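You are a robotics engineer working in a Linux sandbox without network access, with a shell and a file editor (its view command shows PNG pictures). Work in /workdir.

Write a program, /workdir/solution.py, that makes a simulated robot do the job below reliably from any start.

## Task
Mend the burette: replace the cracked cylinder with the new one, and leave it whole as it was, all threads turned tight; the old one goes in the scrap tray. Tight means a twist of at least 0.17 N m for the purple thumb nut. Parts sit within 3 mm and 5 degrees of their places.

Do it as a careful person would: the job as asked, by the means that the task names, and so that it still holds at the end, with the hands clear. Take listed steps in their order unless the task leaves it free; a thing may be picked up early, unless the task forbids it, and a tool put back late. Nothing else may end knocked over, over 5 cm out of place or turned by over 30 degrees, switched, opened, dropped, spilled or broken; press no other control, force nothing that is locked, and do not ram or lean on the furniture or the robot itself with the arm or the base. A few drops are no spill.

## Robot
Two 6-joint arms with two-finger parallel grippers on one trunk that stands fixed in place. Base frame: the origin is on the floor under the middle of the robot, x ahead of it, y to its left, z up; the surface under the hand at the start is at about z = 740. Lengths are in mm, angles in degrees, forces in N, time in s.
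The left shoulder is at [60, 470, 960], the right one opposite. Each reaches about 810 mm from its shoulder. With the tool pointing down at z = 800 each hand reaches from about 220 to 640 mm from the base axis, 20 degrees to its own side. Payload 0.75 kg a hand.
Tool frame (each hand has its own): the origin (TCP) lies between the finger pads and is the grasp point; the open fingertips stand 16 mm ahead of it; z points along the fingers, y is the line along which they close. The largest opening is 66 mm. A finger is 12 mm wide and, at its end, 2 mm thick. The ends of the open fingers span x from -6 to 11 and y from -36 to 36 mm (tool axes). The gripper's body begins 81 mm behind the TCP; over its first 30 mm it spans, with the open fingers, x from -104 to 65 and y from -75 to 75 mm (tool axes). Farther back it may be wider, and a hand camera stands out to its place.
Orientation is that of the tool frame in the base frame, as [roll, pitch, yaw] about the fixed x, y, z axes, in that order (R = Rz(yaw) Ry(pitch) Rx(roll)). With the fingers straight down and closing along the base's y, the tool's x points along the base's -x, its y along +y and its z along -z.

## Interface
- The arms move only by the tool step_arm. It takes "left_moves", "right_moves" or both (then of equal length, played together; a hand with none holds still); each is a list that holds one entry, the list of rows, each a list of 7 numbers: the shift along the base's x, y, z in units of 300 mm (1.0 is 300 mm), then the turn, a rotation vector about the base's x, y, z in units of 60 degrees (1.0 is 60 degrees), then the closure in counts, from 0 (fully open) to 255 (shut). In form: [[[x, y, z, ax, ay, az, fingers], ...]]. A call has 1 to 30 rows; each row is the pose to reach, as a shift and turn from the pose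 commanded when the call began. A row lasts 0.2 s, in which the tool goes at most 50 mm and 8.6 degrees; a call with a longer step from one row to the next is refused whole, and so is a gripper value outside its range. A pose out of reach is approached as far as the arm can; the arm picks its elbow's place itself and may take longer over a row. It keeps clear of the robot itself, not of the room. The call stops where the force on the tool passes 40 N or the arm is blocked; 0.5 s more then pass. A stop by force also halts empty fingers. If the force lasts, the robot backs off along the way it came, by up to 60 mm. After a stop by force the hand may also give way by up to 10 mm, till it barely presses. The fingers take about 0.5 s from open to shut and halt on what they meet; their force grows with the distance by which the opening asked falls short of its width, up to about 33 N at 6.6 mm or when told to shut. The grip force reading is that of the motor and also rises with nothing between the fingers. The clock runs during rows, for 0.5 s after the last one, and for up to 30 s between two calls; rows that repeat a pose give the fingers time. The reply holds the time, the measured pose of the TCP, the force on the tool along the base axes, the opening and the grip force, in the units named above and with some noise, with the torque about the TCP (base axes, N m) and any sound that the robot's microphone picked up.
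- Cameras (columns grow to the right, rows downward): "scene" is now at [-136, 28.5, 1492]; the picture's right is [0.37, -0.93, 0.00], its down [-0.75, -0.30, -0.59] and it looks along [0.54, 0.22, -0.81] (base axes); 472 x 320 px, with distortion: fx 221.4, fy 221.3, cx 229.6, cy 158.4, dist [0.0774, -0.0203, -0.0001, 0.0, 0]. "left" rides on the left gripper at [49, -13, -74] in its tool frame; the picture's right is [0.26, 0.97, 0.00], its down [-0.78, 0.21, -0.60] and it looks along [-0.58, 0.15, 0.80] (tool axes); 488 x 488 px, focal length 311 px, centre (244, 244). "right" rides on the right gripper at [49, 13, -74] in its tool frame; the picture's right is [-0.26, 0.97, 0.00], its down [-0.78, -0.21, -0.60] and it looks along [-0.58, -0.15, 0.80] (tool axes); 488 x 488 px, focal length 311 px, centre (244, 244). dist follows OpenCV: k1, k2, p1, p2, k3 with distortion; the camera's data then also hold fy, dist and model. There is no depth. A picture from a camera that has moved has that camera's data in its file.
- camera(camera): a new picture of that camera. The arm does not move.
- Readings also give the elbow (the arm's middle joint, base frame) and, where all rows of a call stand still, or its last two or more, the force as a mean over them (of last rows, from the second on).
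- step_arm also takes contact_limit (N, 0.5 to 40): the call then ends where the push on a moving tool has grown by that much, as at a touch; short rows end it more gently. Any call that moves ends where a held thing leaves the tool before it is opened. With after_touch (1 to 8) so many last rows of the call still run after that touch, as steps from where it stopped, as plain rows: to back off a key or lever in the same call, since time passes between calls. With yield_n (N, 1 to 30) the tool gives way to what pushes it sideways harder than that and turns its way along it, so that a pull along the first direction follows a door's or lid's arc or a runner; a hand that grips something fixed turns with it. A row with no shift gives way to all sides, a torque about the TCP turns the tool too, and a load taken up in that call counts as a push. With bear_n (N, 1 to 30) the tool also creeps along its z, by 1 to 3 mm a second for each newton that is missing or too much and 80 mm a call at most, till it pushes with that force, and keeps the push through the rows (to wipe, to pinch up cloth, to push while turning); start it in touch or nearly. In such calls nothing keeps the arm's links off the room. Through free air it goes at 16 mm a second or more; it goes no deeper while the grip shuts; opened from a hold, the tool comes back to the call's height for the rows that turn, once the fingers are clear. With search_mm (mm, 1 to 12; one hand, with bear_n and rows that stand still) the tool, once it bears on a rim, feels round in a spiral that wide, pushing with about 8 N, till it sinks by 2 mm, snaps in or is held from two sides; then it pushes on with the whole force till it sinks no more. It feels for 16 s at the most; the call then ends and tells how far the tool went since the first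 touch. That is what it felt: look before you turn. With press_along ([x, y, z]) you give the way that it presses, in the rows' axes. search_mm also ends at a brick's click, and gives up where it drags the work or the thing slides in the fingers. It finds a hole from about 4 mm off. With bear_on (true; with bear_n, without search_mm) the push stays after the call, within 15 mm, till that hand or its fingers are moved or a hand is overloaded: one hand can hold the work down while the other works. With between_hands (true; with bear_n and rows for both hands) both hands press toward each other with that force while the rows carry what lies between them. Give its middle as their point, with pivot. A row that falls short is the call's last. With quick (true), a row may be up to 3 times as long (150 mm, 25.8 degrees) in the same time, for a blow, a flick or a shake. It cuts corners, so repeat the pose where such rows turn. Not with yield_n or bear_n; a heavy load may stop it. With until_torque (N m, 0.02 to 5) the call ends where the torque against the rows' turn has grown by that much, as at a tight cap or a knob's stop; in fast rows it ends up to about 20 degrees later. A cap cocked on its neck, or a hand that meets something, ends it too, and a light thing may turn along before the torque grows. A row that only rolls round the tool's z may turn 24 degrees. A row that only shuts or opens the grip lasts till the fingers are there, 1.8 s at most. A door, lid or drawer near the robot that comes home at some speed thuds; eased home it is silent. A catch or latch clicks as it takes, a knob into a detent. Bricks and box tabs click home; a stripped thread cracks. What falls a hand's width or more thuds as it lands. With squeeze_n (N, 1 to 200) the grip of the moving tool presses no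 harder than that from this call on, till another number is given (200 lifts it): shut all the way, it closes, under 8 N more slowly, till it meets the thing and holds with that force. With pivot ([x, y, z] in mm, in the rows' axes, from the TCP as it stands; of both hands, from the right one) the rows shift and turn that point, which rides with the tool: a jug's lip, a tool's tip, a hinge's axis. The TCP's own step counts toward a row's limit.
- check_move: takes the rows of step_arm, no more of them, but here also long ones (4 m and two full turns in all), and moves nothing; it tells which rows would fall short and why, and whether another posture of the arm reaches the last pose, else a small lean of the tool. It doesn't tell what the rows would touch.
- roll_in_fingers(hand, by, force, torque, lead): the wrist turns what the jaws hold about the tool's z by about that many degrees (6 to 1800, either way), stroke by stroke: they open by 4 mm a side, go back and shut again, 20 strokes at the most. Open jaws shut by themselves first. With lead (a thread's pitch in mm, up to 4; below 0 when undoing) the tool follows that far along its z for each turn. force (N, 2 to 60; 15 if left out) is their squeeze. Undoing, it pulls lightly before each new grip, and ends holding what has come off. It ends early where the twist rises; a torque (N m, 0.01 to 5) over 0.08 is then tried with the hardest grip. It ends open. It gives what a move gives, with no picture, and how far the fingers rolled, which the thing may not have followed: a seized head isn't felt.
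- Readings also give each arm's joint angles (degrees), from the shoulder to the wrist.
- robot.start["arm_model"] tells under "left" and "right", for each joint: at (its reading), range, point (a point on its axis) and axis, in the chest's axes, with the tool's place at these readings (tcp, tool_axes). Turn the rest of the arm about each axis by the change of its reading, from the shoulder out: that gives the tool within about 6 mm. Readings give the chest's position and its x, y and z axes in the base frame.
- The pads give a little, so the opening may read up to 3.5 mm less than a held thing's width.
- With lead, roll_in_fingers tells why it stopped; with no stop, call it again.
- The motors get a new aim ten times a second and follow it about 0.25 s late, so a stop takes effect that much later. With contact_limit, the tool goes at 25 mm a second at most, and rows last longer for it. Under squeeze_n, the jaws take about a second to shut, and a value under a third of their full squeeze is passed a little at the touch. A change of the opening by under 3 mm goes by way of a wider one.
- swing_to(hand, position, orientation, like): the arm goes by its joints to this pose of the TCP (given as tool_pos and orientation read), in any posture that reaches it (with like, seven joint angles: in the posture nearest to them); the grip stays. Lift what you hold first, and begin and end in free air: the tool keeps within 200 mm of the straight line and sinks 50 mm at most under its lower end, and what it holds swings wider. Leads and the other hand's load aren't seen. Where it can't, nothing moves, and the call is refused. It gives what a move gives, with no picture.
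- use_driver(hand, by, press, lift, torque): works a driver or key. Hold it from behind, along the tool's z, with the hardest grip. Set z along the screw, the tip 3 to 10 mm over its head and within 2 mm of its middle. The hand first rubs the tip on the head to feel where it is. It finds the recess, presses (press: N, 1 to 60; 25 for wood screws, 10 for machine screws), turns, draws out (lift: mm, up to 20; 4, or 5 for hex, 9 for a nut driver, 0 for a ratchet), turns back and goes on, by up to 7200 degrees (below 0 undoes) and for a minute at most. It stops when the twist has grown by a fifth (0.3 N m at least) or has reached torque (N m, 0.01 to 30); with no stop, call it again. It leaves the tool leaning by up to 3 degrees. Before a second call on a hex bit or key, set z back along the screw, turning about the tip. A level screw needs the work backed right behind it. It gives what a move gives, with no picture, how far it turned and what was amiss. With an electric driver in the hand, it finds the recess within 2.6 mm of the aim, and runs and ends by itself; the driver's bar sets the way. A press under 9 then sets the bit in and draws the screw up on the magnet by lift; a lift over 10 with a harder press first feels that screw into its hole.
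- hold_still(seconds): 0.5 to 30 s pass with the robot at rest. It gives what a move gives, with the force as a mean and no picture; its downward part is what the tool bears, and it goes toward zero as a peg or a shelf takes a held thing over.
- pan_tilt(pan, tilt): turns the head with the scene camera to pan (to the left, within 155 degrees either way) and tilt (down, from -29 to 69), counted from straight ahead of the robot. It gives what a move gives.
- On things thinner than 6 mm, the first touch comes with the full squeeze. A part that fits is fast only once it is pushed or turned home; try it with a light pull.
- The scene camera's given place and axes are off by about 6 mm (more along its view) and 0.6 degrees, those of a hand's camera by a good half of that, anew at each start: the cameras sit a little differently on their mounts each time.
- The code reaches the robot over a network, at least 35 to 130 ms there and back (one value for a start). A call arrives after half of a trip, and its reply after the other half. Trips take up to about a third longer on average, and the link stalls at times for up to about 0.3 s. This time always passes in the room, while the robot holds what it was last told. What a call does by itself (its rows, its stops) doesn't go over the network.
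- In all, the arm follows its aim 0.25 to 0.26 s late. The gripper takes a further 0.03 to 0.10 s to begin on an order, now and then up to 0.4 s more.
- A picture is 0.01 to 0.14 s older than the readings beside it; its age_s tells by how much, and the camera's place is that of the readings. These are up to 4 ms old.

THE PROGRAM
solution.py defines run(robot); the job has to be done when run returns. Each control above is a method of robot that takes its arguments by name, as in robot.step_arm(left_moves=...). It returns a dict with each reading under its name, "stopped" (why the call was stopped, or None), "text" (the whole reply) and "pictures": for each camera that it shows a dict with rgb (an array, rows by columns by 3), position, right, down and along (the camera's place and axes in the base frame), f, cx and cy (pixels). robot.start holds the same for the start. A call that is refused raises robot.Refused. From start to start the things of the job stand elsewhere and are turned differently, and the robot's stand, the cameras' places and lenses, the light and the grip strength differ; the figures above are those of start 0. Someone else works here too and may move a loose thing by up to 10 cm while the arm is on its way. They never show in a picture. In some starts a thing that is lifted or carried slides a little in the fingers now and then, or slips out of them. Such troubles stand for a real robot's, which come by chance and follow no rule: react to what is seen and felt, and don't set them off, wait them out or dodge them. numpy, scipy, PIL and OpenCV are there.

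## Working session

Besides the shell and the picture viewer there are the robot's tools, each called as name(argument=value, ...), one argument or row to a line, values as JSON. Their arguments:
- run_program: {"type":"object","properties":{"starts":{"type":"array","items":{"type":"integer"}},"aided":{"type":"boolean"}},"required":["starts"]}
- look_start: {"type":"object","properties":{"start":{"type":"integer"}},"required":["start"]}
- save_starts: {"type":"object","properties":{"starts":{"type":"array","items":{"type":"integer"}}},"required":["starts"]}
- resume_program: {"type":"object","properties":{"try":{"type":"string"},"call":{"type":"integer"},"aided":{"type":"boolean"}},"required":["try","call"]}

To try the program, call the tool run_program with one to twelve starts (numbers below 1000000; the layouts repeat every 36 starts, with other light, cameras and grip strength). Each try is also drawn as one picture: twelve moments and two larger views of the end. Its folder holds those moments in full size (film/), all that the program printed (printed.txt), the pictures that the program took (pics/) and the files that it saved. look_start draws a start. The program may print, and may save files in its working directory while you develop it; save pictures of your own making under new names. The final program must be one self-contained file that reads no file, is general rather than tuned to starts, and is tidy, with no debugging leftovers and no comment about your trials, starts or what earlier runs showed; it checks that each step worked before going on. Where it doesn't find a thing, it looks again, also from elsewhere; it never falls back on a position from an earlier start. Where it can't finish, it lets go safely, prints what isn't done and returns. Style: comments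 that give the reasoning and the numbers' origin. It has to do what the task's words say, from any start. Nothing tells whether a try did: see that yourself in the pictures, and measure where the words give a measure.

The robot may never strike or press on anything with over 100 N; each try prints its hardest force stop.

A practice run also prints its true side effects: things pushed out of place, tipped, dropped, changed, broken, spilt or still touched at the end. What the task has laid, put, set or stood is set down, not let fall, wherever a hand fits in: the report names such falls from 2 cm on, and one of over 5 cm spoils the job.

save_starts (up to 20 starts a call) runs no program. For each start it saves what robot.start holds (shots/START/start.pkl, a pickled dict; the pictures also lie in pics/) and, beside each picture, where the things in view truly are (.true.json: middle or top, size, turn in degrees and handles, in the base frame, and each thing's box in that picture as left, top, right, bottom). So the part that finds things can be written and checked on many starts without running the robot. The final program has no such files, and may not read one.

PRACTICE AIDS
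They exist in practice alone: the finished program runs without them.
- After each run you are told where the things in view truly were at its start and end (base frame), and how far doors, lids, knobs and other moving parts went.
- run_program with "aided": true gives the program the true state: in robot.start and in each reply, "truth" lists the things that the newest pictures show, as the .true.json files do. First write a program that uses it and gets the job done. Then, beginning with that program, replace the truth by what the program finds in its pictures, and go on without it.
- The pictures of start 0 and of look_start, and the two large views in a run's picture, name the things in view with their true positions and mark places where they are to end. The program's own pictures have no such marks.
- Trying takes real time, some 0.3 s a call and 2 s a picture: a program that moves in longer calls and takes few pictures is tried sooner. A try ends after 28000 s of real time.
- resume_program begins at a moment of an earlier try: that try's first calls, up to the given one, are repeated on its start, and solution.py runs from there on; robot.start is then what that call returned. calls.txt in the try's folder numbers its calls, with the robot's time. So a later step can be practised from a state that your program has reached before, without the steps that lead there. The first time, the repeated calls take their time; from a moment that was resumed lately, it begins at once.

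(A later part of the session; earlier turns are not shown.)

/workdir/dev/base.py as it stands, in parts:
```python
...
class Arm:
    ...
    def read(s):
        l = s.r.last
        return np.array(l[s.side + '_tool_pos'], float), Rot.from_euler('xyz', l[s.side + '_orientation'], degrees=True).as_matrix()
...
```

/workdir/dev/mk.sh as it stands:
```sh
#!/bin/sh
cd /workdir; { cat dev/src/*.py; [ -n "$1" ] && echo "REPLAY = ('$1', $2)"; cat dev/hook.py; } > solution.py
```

```bash
cd /workdir && cat dev/src/50_bench.py dev/hook.py dev/drop.py dev/ev.sh dev/lg.sh
```

```text
# ---------------------------------------------------------------------------------------------
# The bench: what stands where, looking at it, and moving about without touching it
# ---------------------------------------------------------------------------------------------

ROOM = 12.0                        # kept free around a travelling hand, which trails by up to 10 mm
HEADROOM = TABLE + TUBE_HEIGHT     # a travelling hand takes this for the table: a cylinder may be put anywhere
SEATED = 2.2                       # a part that is seen less high than this over its seat is on it; the task allows 3
SPINS = [turn("z", degrees) for degrees in range(0, 360, 15)]


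def spread(shift_x, shift_y, shift_z, turn_x=0.01, turn_y=0.01, turn_z=0.01):
    return np.diag(np.array([shift_x, shift_y, shift_z, turn_x, turn_y, turn_z]) ** 2)


class Part:
    """A thing that can be moved, with the pose in which it was last seen.

    The fingers close on its width at the height `waist`, which lies `depth` ahead of the TCP. It
    comes free `entry` above its seat on the burette.
    """

    def __init__(self, name, shape, seat=None, entry=0, width=0, waist=0, depth=0, is_round=False):
        self.name, self.shape, self.frame, self.seat, self.entry = name, shape, seat, seat, entry
        self.width, self.waist, self.depth, self.is_round = width, waist, depth, is_round
        self.radius, self.middle = norm(corners(shape)[:, :2], axis=1).max(), shape[0].middle
        self.lost, self.fell = False, False  # it is no longer where it was seen; it has slipped from the fingers

    def resting(self, rotation):
        """The pose in which the part, turned like that, rests on the origin with its middle over it."""
        x, y, _ = apply(rotation, self.middle)
        return shift(-x, -y, -apply(rotation, corners(self.shape))[:, 2].min()) @ rotation

    def rests(self):
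        """The ways in which it can stand or lie, about 15 degrees apart."""
        if not self.is_round:
            return [turn("z", degrees) for degrees in range(-90, 90, 15)]
        toppled = [DOWN, *(spin @ turn("y", 90) for spin in SPINS)] if self.fell else []
        return [self.resting(rotation) for rotation in (np.eye(4), *toppled)]

    def reversed(self):
        """The pose that it would have end for end."""
        place = pose(np.r_[apply(self.frame, self.middle)[:2], apply(self.frame, corners(self.shape))[:, 2].min()])
        return place @ self.resting(pose(rotation=self.frame[:3, :3]) @ DOWN)

    def alike(self, frame, is_goal=True):
        """The poses that are as good as this one. A part that is to be left to tip over may point any way."""
        if not self.is_round:
            return [frame]
        if is_goal and is_tipping(frame):
            middle = pose(apply(frame, self.middle))
            return [middle @ yaw @ inv(middle) @ frame @ spin for yaw in SPINS for spin in SPINS[::12]]
        return [frame @ spin for spin in SPINS]

    def grip(self, lean=0, yaw=0):
        """The tool's pose in the part's frame; it leans about the line along which the fingers close."""
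        return shift(z=self.waist) @ turn("z", yaw) @ turn("y", -lean) @ DOWN @ shift(z=-self.depth)

    def is_seated(self):
        return self.fitted(self.frame) and (self.frame - self.seat)[2, 3] < SEATED

    def fitted(self, frame):
        """Whether, in that pose, the part is on the piston or the studs."""
        if self.seat is None or tilt(frame) > 20:
            return False
        return norm((frame - self.seat)[:2, 3]) < 4 and -THREAD - 3 < (frame - self.seat)[2, 3] < self.entry


class Bench:
    def __init__(self, robot):
        self.readings = dict(robot.start)
        self.arms = [Arm(robot, self.readings, side) for side in ("left", "right")]
        self.arm, self.ready = None, set()    # the one arm that is over the table; those that know their errors
        self.held, self.in_hand = None, None  # the part in its fingers, and that part's pose in the tool frame
        self.misses = 0                       # looks in a row that did not make out the burette
        self.parts, self.fixtures = [], [PLATFORM]

    def bodies(self, *without):
        if self.held:
            self.held.frame = self.arm.tool @ self.in_hand
        known = (part for part in self.parts if part.frame is not None and not (part.lost and part.fell))
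        return [*self.fixtures, *((part.shape, part.frame) for part in known if part not in without)]

    # -- the scene camera

    def overview(self, pan):
        """A picture of the table from the head; the tilt puts the middle of the arms' reach in its middle."""
        self.arms[0].call("pan_tilt", pan=pan, tilt=52)
        view = View(self.arms[0].call("camera", camera="scene")["pictures"]["scene"])
        view.number = _S["n"]  #D
        return view

    def survey(self):
        """Find the burette, which from now on defines the coordinates, and what stands around it."""
        for arm in self.arms:
            arm.move(arm.home, speed=40)
        for pan in (5, -15, 25):
            view = self.overview(pan)
            view.expect(self.fixtures)
            for frame in view.search(WHOLE_SHAPE, [turn("z", degrees) for degrees in range(-90, 90, 10)],
                                     grid(range(280, 650, 6), range(-400, 400, 6), [TABLE]))[:3]:
                six, _, share, count = view.fit([(WHOLE_SHAPE, frame)], frame, spread(5, 5, 0.01, turn_z=6), reach=4)
                note("burette", to_six(frame @ from_six(six)), share, count)  #D
                if share > 0.6:
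                    self.furnish(view, frame @ from_six(six))
                    return
        raise Trouble("the burette is not in sight")

    def furnish(self, view, burette):
        self.burette = burette
        self.fixtures = [(BASE_SHAPE, burette), PLATFORM, *self.leaflet(view)]
        self.nuts = [Part(f"{side} thumb nut", NUT_SHAPE, burette @ shift(0, y, NUT_SEAT + THREAD), STUD_TOP - NUT_SEAT - THREAD,
                          24, 9.5, 10.5, True) for side, y in (("right", -STUD_Y), ("left", STUD_Y))]
        self.head = Part("valve head", HEAD_SHAPE, burette @ shift(z=SEAT), STUD_TOP - SEAT, 36, 9, 11)
        self.old, self.new = (Part(name, shape, burette @ shift(z=DECK), PISTON_TOP - DECK, 30, 48, 8, True)
                              for name, shape in (("cracked cylinder", CRACKED_SHAPE), ("new cylinder", TUBE_SHAPE)))
        self.tray = Part("scrap tray", TRAY_SHAPE)
        self.new.frame = None
        for nut in self.nuts:
            nut.frame = nut.seat @ shift(z=-THREAD)
        self.parts = [*self.nuts, self.head, self.old, self.new, self.tray]
        for part in (self.tray, self.new):
            part.frame = next(iter(self.candidates(view, part)), None)
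            part.lost = part.frame is None
            note(part.name, part.frame is not None and to_six(part.frame))  #D
        # For places 5 mm apart: how far the bare table goes on around each.
        places = grid(range(150, 800, 5), range(-500, 600, 5), [TABLE])
        bare = likeness(view.sample(view.colour, view.project(places)), BARE) > 0.1
        margins = 5 * cv2.distanceTransform(cv2.medianBlur(bare.reshape(130, -1).astype(np.uint8), 3), cv2.DIST_L2, 5).ravel()
        self.bare = np.c_[places, margins][(margins > 25) & (places[:, 0] % 15 == 0) & (places[:, 1] % 15 == 0)]

    def leaflet(self, view):
        """The leaflet behind the burette, if there is one: its foot is a long line between table and white paper."""
        guesses = grid(range(60, 330, 5), range(-150, 151, 20), range(-36, 37, 2))
        x, y, angle = guesses.T[:, :, None]
        cos, sin = np.cos(np.radians(angle)), np.sin(np.radians(angle))
        green = np.minimum(1.5 * likeness(view.colour, BARE), 1).astype(np.float32)
        paper = likeness(view.colour, WHITE[1]).astype(np.float32)

        def beside(image, behind, along=np.linspace(-205, 205, 24)):
            offsets = np.stack([x + behind * cos - along * sin, y + behind * sin + along * cos, 0 * x * along], -1)
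            return view.sample(image, view.project(self.burette[:3, 3] + offsets))

        score = ((beside(green, -9) * (beside(paper, 9) - beside(green, 9))).mean(1)
                 - 0.15 * beside(paper, 15, np.array([-225, 225])).mean(1))
        x, y, angle = guesses[score.argmax()]
        note("leaflet", x, y, angle, score.max())  #D
        return [(LEAFLET_SHAPE, pose(self.burette[:3, 3] + (x, y, 0)) @ turn("z", angle))] if score.max() > 0.25 else []

    # -- the hand camera

    def nearest(self, point):
        return min(self.arms, key=lambda arm: norm(point - arm.shoulder) - 10 * (arm is self.arm))

    def use(self, arm):
        """Let this arm take over the table. The first time, it learns its errors by looking at the burette."""
        if self.arm is not arm:
            self.withdraw()
            self.arm = arm
        if arm in self.ready:
            return
        looks, calibrated = 0, False
        for away, yaw in ((290, 0), (220, 60), (220, -60), (260, 20), (240, -40), (240, 45), (300, -15), (200, 30), (200, -30)):
            self.travel(self.vantage(apply(self.burette, (0, 0, 50)), away, yaw))
            calibrated = calibrated or arm.calibrate_camera()
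            looks = looks + 1 if self.look().anchored else 0
            if looks == 3:
                self.ready.add(arm)
                return
            if not looks:  # the looks disagree, and the first may be the wrong one
                arm.forget_errors()
        raise Trouble(f"the {arm.side} hand's camera does not make out the burette")

    def withdraw(self):
        if self.arm:
            self.travel(self.arm.home)
            self.arm = None

    def vantage(self, point, away, yaw, lean=0):
        """A pose with the point that far from the camera, in the open part of the picture beyond the fingertips."""
        camera = self.arm.mount[:3, 3]
        target = camera + away * unit((-20, 0, 60) - camera)
        tool = self.arm.facing(point) @ turn("z", yaw) @ turn("y", -lean) @ DOWN @ pose(-target)
        return self.above(self.arm.within_reach(tool, target))

    def look(self):
        """A picture from the working hand, whose place is then corrected by where the burette's base shows.

        A seated head helps an arm that is still far off to the right fit, but sits too loosely for fine work.
        """
        view = self.arm.look()
        helps = self.arm not in self.ready and self.head is not self.held and not self.head.lost and self.head.is_seated()
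        base, *others = self.bodies(self.head) if helps else self.bodies()
        view.anchored = self.arm.locate(view, [base, (HEAD_SHAPE, self.head.seat)] if helps else [base], others)
        self.misses = 0 if view.anchored else self.misses + 1
        return view

    def measure(self, view, part, guesses, doubt=6):
        """Fit the part to the picture from poses of which one may be good to `doubt` mm. Tells whether it is there."""
        fits = []
        for frame in guesses:
            middle = pose(apply(frame, part.middle))
            reach = np.clip(2.5 * doubt * view.focal / norm((middle - view.camera)[:3, 3]), 10, 45)
            # The height takes up the arm's error, but the tray is seldom all in sight. What fell may be cocked.
            rising = 0.01 if part is self.tray else 2
            cocking = 5 if part.fell and frame[2, 2] > 0.7 and (part is self.head or frame[2, 3] > TABLE + 20) else 0.01
            turning = 0.01 if part.is_round and abs(frame[2, 2]) > 0.7 else doubt
            six, _, share, count = view.fit([(part.shape, frame)], middle, spread(doubt, doubt, rising, cocking, cocking, turning),
                                            self.bodies(part), reach)
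            note("measure", part.name, "pic", view.number, six, "share %.2f" % share, count, to_six(inv(self.burette) @ middle @ from_six(six) @ inv(middle) @ frame), truth(part.name))  #D
            if share > 0.6 and count >= 16 and abs(six[2]) < 6:
                # Against a guess speak the points that were missed, and having to lift the part off what it rests on.
                fits.append((count * (3 - 2 / share) - six[2] ** 2, middle @ from_six(six) @ inv(middle) @ frame))
        if fits:
            part.frame, part.lost = max(fits, key=lambda fit: fit[0])[1], False
        return bool(fits)

    def candidates(self, view, part):
        """Poses in which the part may be showing: on the table, and after a fall also in the tray or on the burette."""
        spots = grid(range(220, 750, 4), range(-450, 550, 4), [TABLE])
        if part.fell:
            spots[self.in_tray(spots), 2] += TRAY_FLOOR
            spots = np.vstack([spots, apply(self.burette, grid(range(-54, 55, 4), range(-62, 63, 4), [DECK - 1])),
                               apply(self.head.frame, grid(range(-16, 17, 4), range(-56, 57, 4), [NUT_SEAT - SEAT]))])
        view.expect(self.bodies(part))
        return view.search(part.shape, part.rests(), spots)

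    def in_tray(self, points):
        return (abs(apply(inv(self.tray.frame), points)) < (52, 47, 40)).all(-1)

    def spot(self, view, part):
        """Look for the part where it was, or on its seat if it fell near that, then all over the picture."""
        if part.frame is None:
            guesses = []
        elif not (part.lost and part.fell):
            guesses = [part.frame]
        else:
            guesses = [shift(z=z) @ part.seat for z in np.linspace(0, part.entry, 4) if norm((part.frame - part.seat)[:2, 3]) < 30]
        if self.measure(view, part, guesses):
            return True
        before = part.frame
        if not self.measure(view, part, self.candidates(view, part)):
            return False
        if part is self.new and tilt(part.frame) > 45:
            # Its ends look alike, but it topples away from where its foot lands, and then rolls without turning.
            way = before[:3, 2] if tilt(before) > 45 else apply(part.frame, part.middle) - before[:3, 3]
            if part.frame[:3, 2] @ np.r_[unit(way[:2]), 1] < 0:
                part.frame = part.reversed()
        return True

    def find(self, part):
        """Look for the part from several sides, first around its last place, then around the burette."""
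        middles = [self.burette[:3, 3] + (x, y, 0) for x, y in ((0, -170), (0, 170), (-120, 0), (100, 0))]
        if part.frame is not None:
            middles.insert(0, np.r_[part.frame[:2, 3], TABLE])
        for middle, yaw in itertools.product(middles, (0, 60, -60)):
            if not self.held:
                self.use(self.arm if self.arm and self.arm.overreach(pose(middle) @ DOWN) < 150 else self.nearest(middle))
            self.travel(self.vantage(middle, 310, yaw))
            if self.spot(self.look(), part):
                return
        raise Trouble(f"the {part.name} is nowhere to be seen")

    # -- moving about

    def clearance(self, tool):
        """How much room the working hand and its load have in that pose."""
        points = self.arm.surface(self.arm.gap)
        if self.held:
            points = np.vstack([points, apply(self.in_hand, surface(self.held.shape[0]))])
        points = apply(tool, points)
        return min(distance(points, self.bodies(self.held)).min(), points[:, 2].min() - HEADROOM)

    def above(self, tool):
        """The lowest pose straight over this one with room to travel."""
        for rise in range(0, 200, 4):
            if self.clearance(self.arm.within_reach(shift(z=rise) @ tool)) > ROOM + 1:
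                return shift(z=rise) @ tool
        raise Trouble("there is no room for the hand")

    def travel(self, goal):
        """Go straight up, across by the joints as low as there is room, and straight down."""
        arm, start = self.arm, self.arm.tool
        for level in np.arange(min(start[2, 3], goal[2, 3]), TABLE + 400, 12):
            up, over = (shift(z=max(0, level - end[2, 3])) @ end for end in (start, goal))
            first, last = arm.solve(up), arm.solve(over)
            across = np.linspace(first, last, int(norm((over - up)[:3, 3]) / 12 + abs(last - first)[3:].max() / 12) + 2)
            if all(self.clearance(arm.true_pose(joints, arm.errors)) > ROOM for joints in across):
                arm.follow([*arm.line(start, up), last, *arm.line(over, goal)])
                return
        raise Trouble("there is no free way for the hand")

# ---- dev hooks
import pickle, time as _time, glob as _glob, os as _os
np.set_printoptions(precision=2, suppress=True, linewidth=250)
_S = dict(log=[], views=[], t=0, n=0, truth=[], echo=False, pics=[], known={})
def note(*a):
    a = [round(float(x), 2) if isinstance(x, (float, np.floating)) else x for x in a]
    if _S['echo']: print(len(_S['log']), *a); return
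    if _S.get('mute'): return
    with open('dbg.txt', 'a') as f: print(len(_S['log']), '%.0fs' % _S['t'], *a, file=f)
def keep_view(arm, view):
    view.number = _S['n']
    _S['views'].append(dict(n=_S['n'], call=len(_S['log']), side=arm.side, gap=arm.gap, mount=arm.mount, joints=arm.joints, guess=view.camera, view=view, truth=_S['truth']))
    for old in _S['views'][:-12]: _freeze(old)
def _freeze(old):
    if old['view'] is not None:
        old.update({k: getattr(old['view'], k, None) for k in ('camera', 'drawn', 'located')}); old['view'] = None
def truth(name):
    return [(t['centre'], t['yaw'], t['tilt']) for t in _S['truth'] if name.replace('left ','').replace('right ','') in t['name'] and 'centre' in t]
class ReplayEnd(BaseException): pass
class Logged:
    def __init__(s, robot, replay=None):
        s.r = robot; s.old = None
        s.Refused = robot.Refused if robot else type('Refused', (Exception,), {})
        if replay:
            s.old = pickle.load(open(f'/workdir/runs/{replay[0]}/log.pkl', 'rb')); s.upto = replay[1]; s.start = s.old['start']
        else: s.start = robot.start
        _S['start'] = s.start
    def __getattr__(s, n):
        def g(**k):
            i = len(_S['log'])
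            if s.old and i < s.upto:
                if i >= len(s.old['log']): raise ReplayEnd('end of log')
                n0, k0, o = s.old['log'][i]
                if n0 != n or set(k0) != set(k): raise ReplayEnd(f'replay diverged at {i}: {n0} {n}')
                o = {**o, 'pictures': {c: {**p, 'rgb': cv2.imdecode(s.old['pics'][_S['n'] + j], 1)} for j, (c, p) in enumerate(o['pictures'].items())}}
            else:
                if s.r is None: raise ReplayEnd('end')
                o = getattr(s.r, n)(**k)
            _S['t'] = o.get('time', _S['t']); _S['truth'] = o.get('truth', []); _S['n'] += len(o.get('pictures', {}))
            if s.r: _S['pics'] += [cv2.imencode('.png', np.asarray(p['rgb']), [cv2.IMWRITE_PNG_COMPRESSION, 1])[1] for p in o.get('pictures', {}).values()]
            _S['log'].append((n, k, {**o, 'text': '', 'pictures': {c: {**p, 'rgb': None} for c, p in o.get('pictures', {}).items()}}))
            odd = {a: b for a, b in o.items() if a not in s.start and 'joints allow' not in a and a not in ('taken', 'truth', 'stops so far') and 'mean force' not in a}
            if odd or o['stopped']: note('REPLY', n, o['stopped'], odd)
            return o
        return g
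_run = run
def run(robot):
    t = _time.time()
    try: _run(Logged(robot, globals().get('REPLAY')))
    except Exception:
        import traceback; note('CRASH', traceback.format_exc()); print('CRASH', traceback.format_exc().splitlines()[-1])
    finally:
        note('real', _time.time() - t, 'cpu', _time.process_time(), 'pics', _S['n'])
        for old in _S['views']: _freeze(old)
        pickle.dump(_S, open('log.pkl', 'wb'))

# ---- forced drops
_put, _send = Job.put, Arm.send
def put(self, place):
    if 'rng' not in _S:
        _S['rng'] = np.random.default_rng(int(abs(sum(_S['start']['left_tool_pos']) + sum(_S['start']['left_wrist_force'])) * 10) + SEED); _S['dropped'] = set()
    key = (self.held.name, self.held.fitted(place))
    if key not in _S['dropped'] and not self.held.fell:
        _S['dropped'].add(key)
        if _S['rng'].random() < CHANCE(*key): _S['drop'] = _S['rng'].random()
    return _put(self, place)
def send(self, steps, **o):
    if 'drop' in _S:
        f = _S.pop('drop'); k = 1 + int(f * (len(steps) - 3)); g = steps[k][1]; a = (steps[k][0] + steps[k - 1][0]) / 2
        note('FORCED DROP', f)
        return _send(self, [*steps[:k], (a, g), (a, g), (a, g + 10), (a, g + 10), (a, g + 10), (a, g), (a, g)]) or 'held thing left the tool'
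    return _send(self, steps, **o)
Job.put, Arm.send = put, send
Job.tighten = lambda self, nut: True
Job.face_scale = lambda self: True
def send(self, steps, **o):
    if 'drop' in _S:
        f = _S.pop('drop'); k = 1 + int(f * (len(steps) - 3)); g = steps[k][1]; a = (steps[k][0] + steps[k - 1][0]) / 2
        note('FORCED DROP', f)
        if k > 3: a = a + (0, -2, 0, _S['rng'].choice([-1, 1]) * _S['rng'].uniform(30, 70), 0, 0)
        return _send(self, [*steps[:k], (a, g), (a, g), (a, g + 10), (a, g + 10), (a, g + 10), (a, g), (a, g)]) or 'held thing left the tool'
    return _send(self, steps, **o)
Arm.send = send
#!/bin/bash
# ev.sh run [pattern]
cd /workdir; for d in $(ls -dv runs/$1*); do echo "== ${d#runs/} $(tail -1 $d/dbg.txt)"; grep "${2:-REPLY\|TROUBLE\|CRASH}" $d/dbg.txt | sed -E 's/np.float64//g; s/array//g; s/  +/ /g; s/\(the readings.*//; s/\.0\b//g' | cut -c1-${3:-170} | uniq -f2; done
#!/bin/bash
# lg.sh run from to [exclude]
awk -v a=$2 -v b=$3 '$1>=a && $1<=b' /workdir/runs/$1/dbg.txt | grep -v "${4:-locate}" | sed -E 's/np.float64//g; s/array//g; s/  +/ /g; s/\[ /[/g; s/ \]/]/g; s/\(the readings.*//; s/\.0\b//g; s/ sd \[.*//; s/(follow.* err \[[^]]*\]) \[[^]]*\]/\1/; s/(\.[0-9])[0-9]( |\])/\1\2/g' | cut -c1-${5:-190}
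```

```bash
cd /workdir && dev/mk.sh && python3 -c "import ast;ast.parse(open('solution.py').read())" && python3 -m pyflakes solution.py 2>&1 | head; ls runs | tail -5; df -h /workdir | tail -1
```

```text
python3.13: No module named pyflakes
027_start3626
027_start3629
027_start3632
027_start3647
027_start3668
/dev/vda        252G  7.5G   74G  10% /
```

run_program(
  starts=[3616,3629,4000,4001,4002,4003,4004,4005,4006,4007,4008,4009],
)

```text
start 3616: the program ran to its end; ended at 776 s after 474 calls; force stops 0; side effects: none; picture: runs/028_start3616/film.png
truly, at the start (base frame, mm): new cylinder middle [431.0, -48.0, 770.0], turned 137.0 degrees; valve head middle [450.0, 70.0, 841.0], turned -90.0 degrees; purple thumb nut middle [450.0, 114.0, 850.0], turned -90.0 degrees; purple thumb nut middle [450.0, 26.0, 850.0], turned -90.0 degrees; cracked cylinder middle [450.0, 70.0, 798.0], turned -90.0 degrees; scrap top [529.0, -112.0, 744.0], turned -97.0 degrees; scrap tray middle [529.0, -112.0, 754.0], turned -97.0 degrees
truly, at the end (base frame, mm): new cylinder middle [450.0, 70.0, 798.0], turned -90.0 degrees; valve head middle [450.0, 69.0, 841.0], turned -90.0 degrees; purple thumb nut middle [450.0, 114.0, 850.0], turned 79.0 degrees; purple thumb nut middle [450.0, 26.0, 850.0], turned 96.0 degrees; cracked cylinder middle [529.0, -113.0, 774.0], turned -135.0 degrees; scrap top [529.0, -112.0, 744.0], turned -97.0 degrees; folded purple works t-shirt middle [457.0, 555.0, 769.0], turned -89.0 degrees; folded purple works t-shirt middle [452.0, 557.0, 749.0], turned -91.0 degrees
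Trying again: the valve head is not where it was.
The burette is mended.

start 3629: the program ran to its end; ended at 588 s after 359 calls; force stops 0; side effects: none; picture: runs/028_start3629/film.png
truly, at the start (base frame, mm): new cylinder middle [515.0, 98.0, 770.0], turned -30.0 degrees; valve head middle [450.0, 220.0, 841.0], turned -90.0 degrees; purple thumb nut middle [450.0, 264.0, 850.0], turned -90.0 degrees; purple thumb nut middle [450.0, 176.0, 850.0], turned -90.0 degrees; cracked cylinder middle [450.0, 220.0, 798.0], turned -90.0 degrees; scrap top [417.0, 34.0, 744.0], turned -2.0 degrees; scrap tray middle [417.0, 34.0, 754.0], turned -2.0 degrees
truly, at the end (base frame, mm): new cylinder middle [450.0, 219.0, 798.0], turned -89.0 degrees; valve head middle [450.0, 219.0, 841.0], turned -90.0 degrees; purple thumb nut middle [450.0, 264.0, 850.0], turned 116.0 degrees; purple thumb nut middle [450.0, 176.0, 850.0], turned 100.0 degrees; cracked cylinder middle [417.0, 32.0, 774.0], turned -62.0 degrees; scrap top [417.0, 34.0, 744.0], turned -2.0 degrees; folded purple works t-shirt middle [457.0, 705.0, 769.0], turned -89.0 degrees; folded purple works t-shirt middle [452.0, 707.0, 749.0], turned -91.0 degrees
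The burette is mended.

start 4000: the program ran to its end; ended at 696 s after 420 calls; force stops 0; side effects: none; picture: runs/028_start4000/film.png
truly, at the start (base frame, mm): new cylinder middle [345.0, 105.0, 770.0], turned -72.0 degrees; valve head middle [450.0, 20.0, 841.0], turned -90.0 degrees; purple thumb nut middle [450.0, 64.0, 850.0], turned -90.0 degrees; purple thumb nut middle [450.0, -24.0, 850.0], turned -90.0 degrees; cracked cylinder middle [450.0, 20.0, 798.0], turned -90.0 degrees; scrap top [391.0, -125.0, 744.0], turned 136.0 degrees; scrap tray middle [391.0, -125.0, 754.0], turned 136.0 degrees; burette leaflet middle [662.0, 5.0, 873.0], turned -96.0 degrees; folded purple works t-shirt middle [457.0, 505.0, 769.0], turned -89.0 degrees; folded purple works t-shirt middle [452.0, 507.0, 749.0], turned -91.0 degrees
truly, at the end (base frame, mm): new cylinder middle [450.0, 20.0, 798.0], turned -89.0 degrees; valve head middle [450.0, 20.0, 841.0], turned -91.0 degrees; purple thumb nut middle [450.0, 64.0, 850.0], turned 95.0 degrees; purple thumb nut middle [450.0, -24.0, 850.0], turned -163.0 degrees; cracked cylinder middle [394.0, -123.0, 774.0], turned -120.0 degrees; scrap top [391.0, -125.0, 744.0], turned 136.0 degrees; folded purple works t-shirt middle [457.0, 505.0, 769.0], turned -89.0 degrees; folded purple works t-shirt middle [452.0, 507.0, 749.0], turned -91.0 degrees; scrap tray middle [391.0, -125.0, 754.0], turned 136.0 degrees
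The burette is mended.

start 4001: the program ran to its end; ended at 655 s after 399 calls; force stops 0; side effects: none; picture: runs/028_start4001/film.png
truly, at the start (base frame, mm): new cylinder middle [466.0, -73.0, 770.0], turned 120.0 degrees; valve head middle [450.0, 120.0, 841.0], turned -90.0 degrees; purple thumb nut middle [450.0, 164.0, 850.0], turned -90.0 degrees; purple thumb nut middle [450.0, 76.0, 850.0], turned -90.0 degrees; cracked cylinder middle [450.0, 120.0, 798.0], turned -90.0 degrees; scrap top [350.0, -60.0, 744.0], turned -90.0 degrees; scrap tray middle [350.0, -60.0, 754.0], turned -90.0 degrees; folded purple works t-shirt middle [457.0, 605.0, 769.0], turned -89.0 degrees
truly, at the end (base frame, mm): new cylinder middle [450.0, 120.0, 798.0], turned -91.0 degrees; valve head middle [450.0, 120.0, 841.0], turned -90.0 degrees; purple thumb nut middle [450.0, 164.0, 850.0], turned 80.0 degrees; purple thumb nut middle [450.0, 76.0, 850.0], turned 86.0 degrees; cracked cylinder middle [350.0, -62.0, 774.0], turned -60.0 degrees; scrap top [350.0, -60.0, 744.0], turned -90.0 degrees; folded purple works t-shirt middle [457.0, 605.0, 769.0], turned -89.0 degrees; folded purple works t-shirt middle [452.0, 607.0, 749.0], turned -91.0 degrees; scrap tray middle [350.0, -60.0, 754.0], turned -90.0 degrees
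The burette is mended.

start 4002: the program ran to its end; ended at 609 s after 363 calls; force stops 0; side effects: none; picture: runs/028_start4002/film.png
truly, at the start (base frame, mm): new cylinder middle [580.0, 91.0, 770.0], turned -65.0 degrees; valve head middle [450.0, 170.0, 841.0], turned -90.0 degrees; purple thumb nut middle [450.0, 214.0, 850.0], turned -90.0 degrees; purple thumb nut middle [450.0, 126.0, 850.0], turned -90.0 degrees; cracked cylinder middle [450.0, 170.0, 798.0], turned -90.0 degrees; scrap top [392.0, 25.0, 744.0], turned 60.0 degrees; scrap tray middle [392.0, 25.0, 754.0], turned 60.0 degrees
truly, at the end (base frame, mm): new cylinder middle [450.0, 169.0, 798.0], turned -90.0 degrees; valve head middle [450.0, 170.0, 841.0], turned -91.0 degrees; purple thumb nut middle [450.0, 214.0, 850.0], turned 92.0 degrees; purple thumb nut middle [450.0, 126.0, 850.0], turned 87.0 degrees; cracked cylinder middle [394.0, 22.0, 774.0], turned -60.0 degrees; scrap top [392.0, 25.0, 744.0], turned 60.0 degrees; folded purple works t-shirt middle [457.0, 655.0, 769.0], turned -89.0 degrees; folded purple works t-shirt middle [452.0, 657.0, 749.0], turned -91.0 degrees
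The burette is mended.

start 4003: the program ran to its end; ended at 494 s after 298 calls; force stops 6, the hardest at 43 N; side effects: none; picture: runs/028_start4003/film.png
truly, at the start (base frame, mm): new cylinder middle [605.0, -57.0, 770.0], turned 4.0 degrees; valve head middle [450.0, 120.0, 841.0], turned -90.0 degrees; purple thumb nut middle [450.0, 164.0, 850.0], turned -90.0 degrees; purple thumb nut middle [450.0, 76.0, 850.0], turned -90.0 degrees; cracked cylinder middle [450.0, 120.0, 798.0], turned -90.0 degrees; scrap top [383.0, -19.0, 744.0], turned 158.0 degrees; scrap tray middle [383.0, -19.0, 754.0], turned 158.0 degrees
truly, at the end (base frame, mm): new cylinder middle [471.0, 144.0, 791.0], turned 89.0 degrees; valve head middle [361.0, 365.0, 753.0], turned -90.0 degrees; purple thumb nut middle [436.0, 277.0, 747.0], turned -138.0 degrees; purple thumb nut middle [317.0, 186.0, 747.0], turned 143.0 degrees; cracked cylinder middle [384.0, -20.0, 774.0], turned -67.0 degrees; scrap top [383.0, -19.0, 744.0], turned 158.0 degrees; scrap tray middle [383.0, -19.0, 754.0], turned 158.0 degrees; burette leaflet middle [769.0, 106.0, 873.0], turned -97.0 degrees; folded purple works t-shirt middle [457.0, 605.0, 769.0], turned -89.0 degrees; folded purple works t-shirt middle [452.0, 607.0, 749.0], turned -91.0 degrees
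The new cylinder's scale could not be turned to the front.
Trying again: step_arm was refused: row 1 steps farther than a row can; nothing moved.
Trying again: step_arm was refused: row 1 steps farther than a row can; nothing moved.
Trying again: step_arm was refused: row 1 steps farther than a row can; nothing moved.
Giving up: step_arm was refused: row 1 steps farther than a row can; nothing moved. Not done: put the valve head back; put the left thumb nut back and tighten it; put the right thumb nut back and tighten it.
Trying again: step_arm was refused: row 1 steps farther than a row can; nothing moved.
Trying again: step_arm was refused: row 1 steps farther than a row can; nothing moved.
Trying again: step_arm was refused: row 1 steps farther than a row can; nothing moved.
The hand is not clear: step_arm was refused: row 1 steps farther than a row can; nothing moved.

start 4004: the program ran to its end; ended at 724 s after 428 calls; force stops 0; side effects: none; picture: runs/028_start4004/film.png
truly, at the start (base frame, mm): new cylinder middle [487.0, 274.0, 770.0], turned 83.0 degrees; valve head middle [450.0, 170.0, 841.0], turned -90.0 degrees; purple thumb nut middle [450.0, 214.0, 850.0], turned -90.0 degrees; purple thumb nut middle [450.0, 126.0, 850.0], turned -90.0 degrees; cracked cylinder middle [450.0, 170.0, 798.0], turned -90.0 degrees; scrap top [425.0, -13.0, 744.0], turned 12.0 degrees; scrap tray middle [425.0, -13.0, 754.0], turned 12.0 degrees
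truly, at the end (base frame, mm): new cylinder middle [450.0, 169.0, 798.0], turned -90.0 degrees; valve head middle [450.0, 169.0, 841.0], turned -91.0 degrees; purple thumb nut middle [450.0, 214.0, 850.0], turned 87.0 degrees; purple thumb nut middle [450.0, 126.0, 850.0], turned 71.0 degrees; cracked cylinder middle [426.0, -14.0, 774.0], turned -48.0 degrees; scrap top [425.0, -13.0, 744.0], turned 12.0 degrees; folded purple works t-shirt middle [457.0, 655.0, 769.0], turned -89.0 degrees; folded purple works t-shirt middle [452.0, 657.0, 749.0], turned -91.0 degrees
The burette is mended.

start 4005: the program ran to its end; ended at 657 s after 399 calls; force stops 0; side effects: none; picture: runs/028_start4005/film.png
truly, at the start (base frame, mm): new cylinder middle [558.0, -146.0, 770.0], turned 6.0 degrees; valve head middle [450.0, -80.0, 841.0], turned -90.0 degrees; purple thumb nut middle [450.0, -36.0, 850.0], turned -90.0 degrees; purple thumb nut middle [450.0, -124.0, 850.0], turned -90.0 degrees; cracked cylinder middle [450.0, -80.0, 798.0], turned -90.0 degrees; scrap top [350.0, -260.0, 744.0], turned -90.0 degrees; scrap tray middle [350.0, -260.0, 754.0], turned -90.0 degrees; folded purple works t-shirt middle [457.0, 405.0, 769.0], turned -89.0 degrees; folded purple works t-shirt middle [452.0, 407.0, 749.0], turned -91.0 degrees
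truly, at the end (base frame, mm): new cylinder middle [450.0, -79.0, 798.0], turned -89.0 degrees; valve head middle [450.0, -80.0, 841.0], turned -90.0 degrees; purple thumb nut middle [450.0, -36.0, 850.0], turned 91.0 degrees; purple thumb nut middle [450.0, -124.0, 850.0], turned 89.0 degrees; cracked cylinder middle [352.0, -259.0, 774.0], turned -136.0 degrees; scrap top [351.0, -259.0, 744.0], turned -90.0 degrees; folded purple works t-shirt middle [457.0, 405.0, 769.0], turned -89.0 degrees; scrap tray middle [351.0, -259.0, 754.0], turned -90.0 degrees; folded purple works t-shirt middle [452.0, 407.0, 749.0], turned -91.0 degrees
The burette is mended.

start 4006: the program ran to its end; ended at 771 s after 442 calls; force stops 0; side effects: none; picture: runs/028_start4006/film.png
truly, at the start (base frame, mm): new cylinder middle [566.0, -100.0, 770.0], turned -141.0 degrees; valve head middle [450.0, 120.0, 841.0], turned -90.0 degrees; purple thumb nut middle [450.0, 164.0, 850.0], turned -90.0 degrees; purple thumb nut middle [450.0, 76.0, 850.0], turned -90.0 degrees; cracked cylinder middle [450.0, 120.0, 798.0], turned -90.0 degrees; scrap top [409.0, -65.0, 744.0], turned -75.0 degrees; scrap tray middle [409.0, -65.0, 754.0], turned -75.0 degrees
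truly, at the end (base frame, mm): new cylinder middle [450.0, 120.0, 798.0], turned -91.0 degrees; valve head middle [450.0, 120.0, 841.0], turned -90.0 degrees; purple thumb nut middle [450.0, 164.0, 850.0], turned 91.0 degrees; purple thumb nut middle [450.0, 76.0, 850.0], turned 74.0 degrees; cracked cylinder middle [409.0, -65.0, 774.0], turned -59.0 degrees; scrap top [409.0, -65.0, 744.0], turned -75.0 degrees; folded purple works t-shirt middle [457.0, 605.0, 769.0], turned -89.0 degrees; folded purple works t-shirt middle [452.0, 607.0, 749.0], turned -91.0 degrees; scrap tray middle [409.0, -65.0, 754.0], turned -75.0 degrees
The burette is mended.

start 4007: the program ran to its end; ended at 780 s after 489 calls; force stops 0; side effects: none; picture: runs/028_start4007/film.png
truly, at the start (base frame, mm): new cylinder middle [597.0, 154.0, 770.0], turned 170.0 degrees; valve head middle [500.0, 120.0, 841.0], turned -90.0 degrees; purple thumb nut middle [500.0, 164.0, 850.0], turned -90.0 degrees; purple thumb nut middle [500.0, 76.0, 850.0], turned -90.0 degrees; cracked cylinder middle [500.0, 120.0, 798.0], turned -90.0 degrees; scrap top [596.0, -113.0, 744.0], turned 84.0 degrees; scrap tray middle [596.0, -113.0, 754.0], turned 84.0 degrees
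truly, at the end (base frame, mm): new cylinder middle [500.0, 120.0, 798.0], turned -90.0 degrees; valve head middle [500.0, 120.0, 841.0], turned -90.0 degrees; purple thumb nut middle [500.0, 164.0, 850.0], turned 88.0 degrees; purple thumb nut middle [500.0, 76.0, 850.0], turned 114.0 degrees; cracked cylinder middle [595.0, -113.0, 774.0], turned -104.0 degrees; scrap top [596.0, -113.0, 744.0], turned 84.0 degrees; folded purple works t-shirt middle [507.0, 605.0, 769.0], turned -89.0 degrees; folded purple works t-shirt middle [502.0, 607.0, 749.0], turned -91.0 degrees
The burette is mended.

start 4008: the program ran to its end; ended at 657 s after 399 calls; force stops 0; side effects: none; picture: runs/028_start4008/film.png
truly, at the start (base frame, mm): new cylinder middle [558.0, 14.0, 770.0], turned 91.0 degrees; valve head middle [500.0, 170.0, 841.0], turned -90.0 degrees; purple thumb nut middle [500.0, 214.0, 850.0], turned -90.0 degrees; purple thumb nut middle [500.0, 126.0, 850.0], turned -90.0 degrees; cracked cylinder middle [500.0, 170.0, 798.0], turned -90.0 degrees; scrap top [400.0, -10.0, 744.0], turned -90.0 degrees; scrap tray middle [400.0, -10.0, 754.0], turned -90.0 degrees
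truly, at the end (base frame, mm): new cylinder middle [500.0, 170.0, 798.0], turned -90.0 degrees; valve head middle [500.0, 170.0, 841.0], turned -90.0 degrees; purple thumb nut middle [500.0, 214.0, 850.0], turned 110.0 degrees; purple thumb nut middle [500.0, 126.0, 850.0], turned 59.0 degrees; cracked cylinder middle [401.0, -10.0, 774.0], turned -75.0 degrees; scrap top [400.0, -10.0, 744.0], turned -90.0 degrees; folded purple works t-shirt middle [507.0, 655.0, 769.0], turned -89.0 degrees; folded purple works t-shirt middle [502.0, 657.0, 749.0], turned -91.0 degrees
The burette is mended.

start 4009: the program ran to its end; ended at 667 s after 402 calls; force stops 0; side effects: none; picture: runs/028_start4009/film.png
truly, at the start (base frame, mm): new cylinder middle [435.0, 292.0, 770.0], turned 89.0 degrees; valve head middle [450.0, 170.0, 841.0], turned -90.0 degrees; purple thumb nut middle [450.0, 214.0, 850.0], turned -90.0 degrees; purple thumb nut middle [450.0, 126.0, 850.0], turned -90.0 degrees; cracked cylinder middle [450.0, 170.0, 798.0], turned -90.0 degrees; scrap top [350.0, -10.0, 744.0], turned -90.0 degrees; scrap tray middle [350.0, -10.0, 754.0], turned -90.0 degrees
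truly, at the end (base frame, mm): new cylinder middle [449.0, 170.0, 798.0], turned -89.0 degrees; valve head middle [450.0, 170.0, 841.0], turned -91.0 degrees; purple thumb nut middle [450.0, 214.0, 850.0], turned 113.0 degrees; purple thumb nut middle [450.0, 126.0, 850.0], turned 92.0 degrees; cracked cylinder middle [351.0, -12.0, 774.0], turned -60.0 degrees; scrap top [350.0, -10.0, 744.0], turned -90.0 degrees; folded purple works t-shirt middle [457.0, 655.0, 769.0], turned -89.0 degrees; folded purple works t-shirt middle [452.0, 657.0, 749.0], turned -91.0 degrees
The burette is mended.
```

```bash
cd /workdir && dev/ev.sh 028_start4003 "" 220 | head -40
```

```text
== 028_start4003 280 490s real 610.58 cpu 28.78 pics 78
200 371s REPLY step_arm stopped in row 4 (right hand): the force on the tool passed its limit at 40 N 
200 371s TROUBLE the right arm was stopped: stopped in row 4 (right hand): the force on the tool passed its limit at 40 N 
217 396s REPLY step_arm stopped in row 2 (right hand): the force on the tool passed its limit at 40 N 
217 396s TROUBLE the right arm was stopped: stopped in row 2 (right hand): the force on the tool passed its limit at 40 N 
225 410s REPLY step_arm stopped in row 4 (right hand): the force on the tool passed its limit at 40 N 
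225 410s TROUBLE the right arm was stopped: stopped in row 4 (right hand): the force on the tool passed its limit at 40 N 
242 435s REPLY step_arm stopped in row 3 (right hand): the force on the tool passed its limit at 40 N 
242 435s TROUBLE the right arm was stopped: stopped in row 3 (right hand): the force on the tool passed its limit at 40 N 
255 455s REPLY step_arm stopped in row 4 (right hand): the force on the tool passed its limit at 40 N 
255 455s TROUBLE the right arm was stopped: stopped in row 4 (right hand): the force on the tool passed its limit at 40 N 
274 484s REPLY step_arm None {'right hand out of reach, approached as far as the arm can': 'row 7 (row 7: joint 2 at its end (1 is at the shoulder); short by 2 mm and 11 degrees)'}
275 485s REPLY step_arm None {'right hand out of reach, approached as far as the arm can': 'row 1 (row 1: joint 2 at its end (1 is at the shoulder); short by 20 mm and 3 degrees)'}
276 486s REPLY step_arm stopped in row 6 (right hand): the force on the tool passed its limit at 43 N 
276 486s TROUBLE the right arm was stopped: stopped in row 6 (right hand): the force on the tool passed its limit at 43 N 
278 489s REPLY step_arm None {'right hand out of reach, approached as far as the arm can': 'row 1 (row 1: joint 2 at its end (1 is at the shoulder); short by 19 mm and 1 degrees)'}
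279 490s REPLY step_arm None {'right hand out of reach, approached as far as the arm can': 'row 1 (row 1: joint 2 at its end (1 is at the shoulder); short by 31 mm and 1 degrees)'}
280 490s TROUBLE step_arm was refused: row 1 steps farther than a row can; nothing moved
```

View /workdir/runs/028_start4003/film.png

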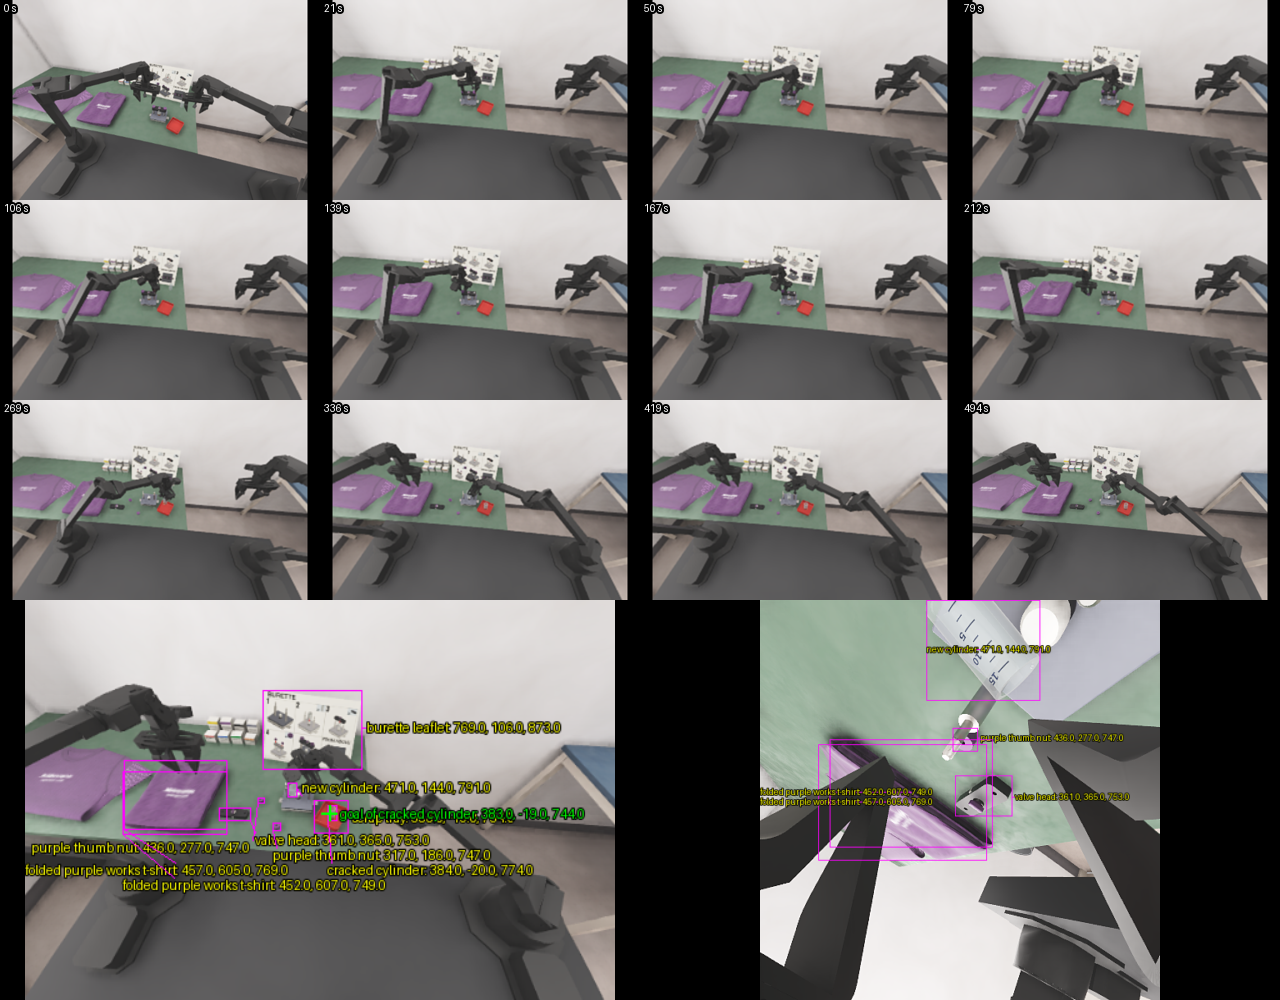

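```bash
cd /workdir && dev/lg.sh 028_start4003 165 235 "locate" 200
```

```text
165 319s put new cylinder 9.2 [432.1 112.0 768.]
166 324s follow right [430.0 106.7 868.2] err [-0.4 0.2 0.7] F [5.3, 7, 0.4] gap 29 
167 324s inhand new cylinder pic 61 [0.7 -0.0 -0.2 0.3 -0.2 -0.3] share 0.9 162 at [-0.4 -0.7 73.8 -0.2 -0.7 75.2] []
168 325s follow right [430.4 108.0 852.0] err [-0.3 0.9 1.2] F [-3, -2.8, -0.3] gap 29 
169 327s follow right [431.5 107.1 849.9] err [0.7 -0.0 -0.8] F [12.4, 13.6, 0.1] gap 29 
170 328s follow right [431.1 107.4 851.2] err [0.3 0.2 0.4] F [-5.5, -7.4, -0.9] gap 29 
171 328s inhand new cylinder pic 62 [0.0 0.0 -0.0 0.0 -0.0 -0.1] share 0.9 172 at [0.8 0.2 57.0 -0.2 -0.0 74.8] []
172 330s follow right [430.5 107.6 852.1] err [-0.3 0.3 1.4] F [-13.7, -16.3, -0.3] gap 29 
173 331s follow right [430.9 107.7 849.5] err [0.0 0.4 -1.1] F [10.2, 14.2, -0.6] gap 29 
174 333s follow right [431.3 108.8 853.5] err [0.4 1.5 2.8] F [9.9, 12.3, 0.9] gap 29 
175 335s follow right [429.9 106.4 847.3] err [-0.9 -0.8 -3.3] F [-10.7, -12.6, -1.3] gap 29 
176 336s follow right [431.6 107.6 851.7] err [0.7 0.3 1.0] F [-3.8, -4.9, -0.2] gap 29 
177 338s follow right [430.4 107.0 849.6] err [-0.4 -0.2 -1.0] F [3.2, 4, -0.4] gap 29 
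178 338s inhand new cylinder pic 63 [-0.0 -0. -0.0 -0.0 -0.0 -0.0] share 0.9 171 at [-0.0 -0.1 55.9 -0.1 0.0 75.1] []
179 340s follow right [430.2 106.4 840.8] err [-0.5 -0.7 -0.8] F [-11.7, -14, -1.4] gap 29 
180 340s inhand new cylinder pic 64 [0.2 0.0 -0.0 -0.0 -0.1 -0.0] share 0.9 174 at [-0.8 -1.0 46.1 0.0 0.2 74.7] []
181 343s follow right [431.3 107.3 822.4] err [0.3 -0.0 2.6] F [12.3, 13.2, 4.4] gap 29 
182 343s inhand new cylinder pic 65 [-0.1 0.0 0.1 -0.0 0.5 -0.0] share 0.9 185 at [-0.0 0.0 28.1 -0.0 0.3 74.9] []
184 347s follow right [431.1 106.4 854.1] err [0.5 -0.7 -7.0] F [3.8, 5.4, -1.9] gap 46 
185 347s measure new cylinder pic 66 [-0.2 -0.4 0.1 -0. -0. -0.] share 0.8 177 [-0.2 -0.4 28.1 -0. -0. 75.] []
186 352s follow right [396.6 99.7 841.3] err [-0.6 1.1 4.1] F [8.8, 15.3, 0.8] gap 46 
187 352s measure new cylinder pic 67 [-0.6 -0.0 0.6 0. 0. -0.] share 0.8 175 [-0.6 -0.0 28.6 0. 0. -0.] []
187 352s ink 142 0.02
187 352s scale pic 67 None 179.1 []
189 356s follow right [428.0 107.7 885.3] err [-0.9 0.7 1.2] F [-13.8, -18.9, -3.6] gap 38 
190 358s follow right [432.4 108.3 853.6] err [3.4 1.1 7.4] F [-0.5, -1.7, 0.9] gap 37.8 
191 359s follow right [433. 108.9 852.6] err [3.9 1.6 6.4] F [15.6, 22.8, 4.1] gap 37.6 
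192 360s follow right [432.6 108.5 852.7] err [3.6 1.2 6.5] F [0.5, -1.3, 0.7] gap 37.6 
193 362s follow right [432.9 107.8 852.6] err [3.9 0.6 6.4] F [6.3, 5.8, 3.4] gap 37.6 
194 363s follow right [432.8 107.8 852.6] err [3.8 0.5 6.4] F [9.5, 10.7, 3.6] gap 37.6 
195 365s follow right [432.4 107.2 853.2] err [3.4 -0. 6.9] F [-1.7, -5.2, 1.9] gap 37.6 
197 367s follow right [435.3 109.2 850.1] err [6.3 2.0 17.9] F [9.4, 7.9, 10] gap 37.6 
198 368s follow right [435.4 109.2 849.9] err [6.3 2.0 17.7] F [7.6, 6.8, 12.2] gap 37.4 
199 370s follow right [435.2 109.3 849.9] err [6.1 2.0 17.7] F [17, 19.9, 14.7] gap 37.2 
200 371s REPLY step_arm stopped in row 4 (right hand): the force on the tool passed its limit at 40 N 
200 371s follow right [435.4 109.0 850.0] err [6.3 1.7 17.8] F [-9.4, -11.8, -1] gap 37.8 stopped in row 4 (right hand): the force on the tool passed its limit at 40 N 
200 371s TROUBLE the right arm was stopped: stopped in row 4 (right hand): the force on the tool passed its limit at 40 N 
201 373s follow right [435.8 109.3 865.2] err [0.4 0.4 -12.7] F [10.4, 13.4, -2.4] gap 38 
202 376s follow right [397.4 96.9 851.2] err [0.0 -1.7 2.1] F [-10.4, -21.2, -1.1] gap 38 
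203 376s measure new cylinder pic 69 [-0.6 0.0 0.6 0. 0. -0.] share 0.8 155 [-0.6 0.0 28.6 0. 0. -0.] []
203 376s ink 127 0.07
203 376s scale pic 69 None 179.1 []
205 380s follow right [428.3 106.8 871.9] err [-0.6 -0.2 -12.1] F [5.7, 8.1, -1] gap 38 
206 382s follow right [429.5 107.9 857.8] err [0.4 0.6 11.6] F [-9, -11.2, 1.9] gap 37.8 
207 383s follow right [432.1 107.8 854.4] err [3.1 0.5 8.1] F [16.7, 23.2, 8.4] gap 37.6 
208 385s follow right [432.5 107.3 853.9] err [3.5 0.1 7.6] F [12.9, 15, 4.9] gap 37.6 
209 386s follow right [432.6 107.3 854.0] err [3.6 0.0 7.7] F [5.2, 5.1, 4.3] gap 37.2 
210 388s follow right [432.5 107.0 854.0] err [3.5 -0.1 7.7] F [-2.3, -7.9, 3.3] gap 37.6 
211 389s follow right [432.5 106.8 854.1] err [3.4 -0.3 7.9] F [-1.9, -8.2, 4.8] gap 37.4 
213 391s follow right [434.1 108.1 851.4] err [5.0 0.9 19.1] F [-1.8, -8.4, 11] gap 37.2 
214 392s follow right [434.1 108.2 851.4] err [5.1 1.0 19.1] F [14.7, 18.4, 19.3] gap 37.2 
215 394s follow right [434.2 108.2 851.0] err [5.1 1.0 18.7] F [10, 10.9, 17.1] gap 37 
216 395s follow right [434.3 108.4 850.9] err [5.2 1.2 18.6] F [15.6, 20, 26.2] gap 37 
217 396s REPLY step_arm stopped in row 2 (right hand): the force on the tool passed its limit at 40 N 
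217 396s follow right [434.9 108.1 850.6] err [5.8 0.9 18.3] F [-8.5, -12.3, -0.7] gap 37.8 stopped in row 2 (right hand): the force on the tool passed its limit at 40 N 
217 396s TROUBLE the right arm was stopped: stopped in row 2 (right hand): the force on the tool passed its limit at 40 N 
218 398s follow right [437.1 112.3 878.1] err [2.1 4.2 -0.4] F [7.1, 11.5, 1.1] gap 38 
219 402s follow right [397.1 95.0 848.5] err [-0.2 -3.5 -0.6] F [-2.2, -4.6, -1.2] gap 38 
220 402s measure new cylinder pic 71 [-0.6 0.0 0.6 0. -0. -0.] share 0.9 146 [-0.6 0. 28.6 0. -0. -0.] []
220 402s ink 259 0.07
220 402s scale pic 71 None 179.1 []
222 406s follow right [428.7 107.7 880.7] err [-0.1 0.7 -3.3] F [-13.7, -19.4, -2.7] gap 38 
223 407s follow right [419.6 106.2 847.2] err [-9.4 -1.0 1.0] F [-9.3, -9, 2] gap 37.6 
224 409s follow right [419.6 106.5 846.2] err [-9.4 -0.6 0.0] F [-14, -15, 10.2] gap 37.6 
225 410s REPLY step_arm stopped in row 4 (right hand): the force on the tool passed its limit at 40 N 
225 410s follow right [420.0 107.7 847.] err [-8.9 0.5 0.7] F [5.7, 12.1, 7.6] gap 38.2 stopped in row 4 (right hand): the force on the tool passed its limit at 40 N 
225 410s TROUBLE the right arm was stopped: stopped in row 4 (right hand): the force on the tool passed its limit at 40 N 
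226 412s follow right [421.6 109.7 873.3] err [1.6 2.1 -9.6] F [-2.4, -4.1, -3] gap 38 
227 415s follow right [396.2 96.7 844.4] err [-1.1 -1.9 -4.7] F [-1.5, 0.5, -0.6] gap 38 
228 415s measure new cylinder pic 72 [-0.7 -0.7 0.6 0. -0. -0.] share 0.8 155 [-0.7 -0.7 28.6 0. -0. -0.] []
228 415s ink 255 0.07
228 415s scale pic 72 None 179.1 []
230 419s follow right [430.0 107.5 882.4] err [1.0 0.4 -1.6] F [-12.5, -17.6, -2.8] gap 38 
231 421s follow right [432.2 104.8 856.0] err [3.1 -2.4 9.8] F [-13.8, -21.7, 2.1] gap 37.8 
232 422s follow right [433.3 105.3 854.3] err [4.3 -1.8 8.0] F [-8.5, -15.1, 3.2] gap 37.6 
233 424s follow right [433.6 105.4 853.] err [4.6 -1.7 6.7] F [-5, -12.4, 3.2] gap 37.6 
234 425s follow right [434.4 105.7 852.2] err [5.4 -1.4 6.0] F [3, -1.6, 5.5] gap 37.6 
235 427s follow right [434.4 105.6 852.3] err [5.4 -1.5 6.1] F [-0.2, -8.8, 3.4] gap 37.6 
```

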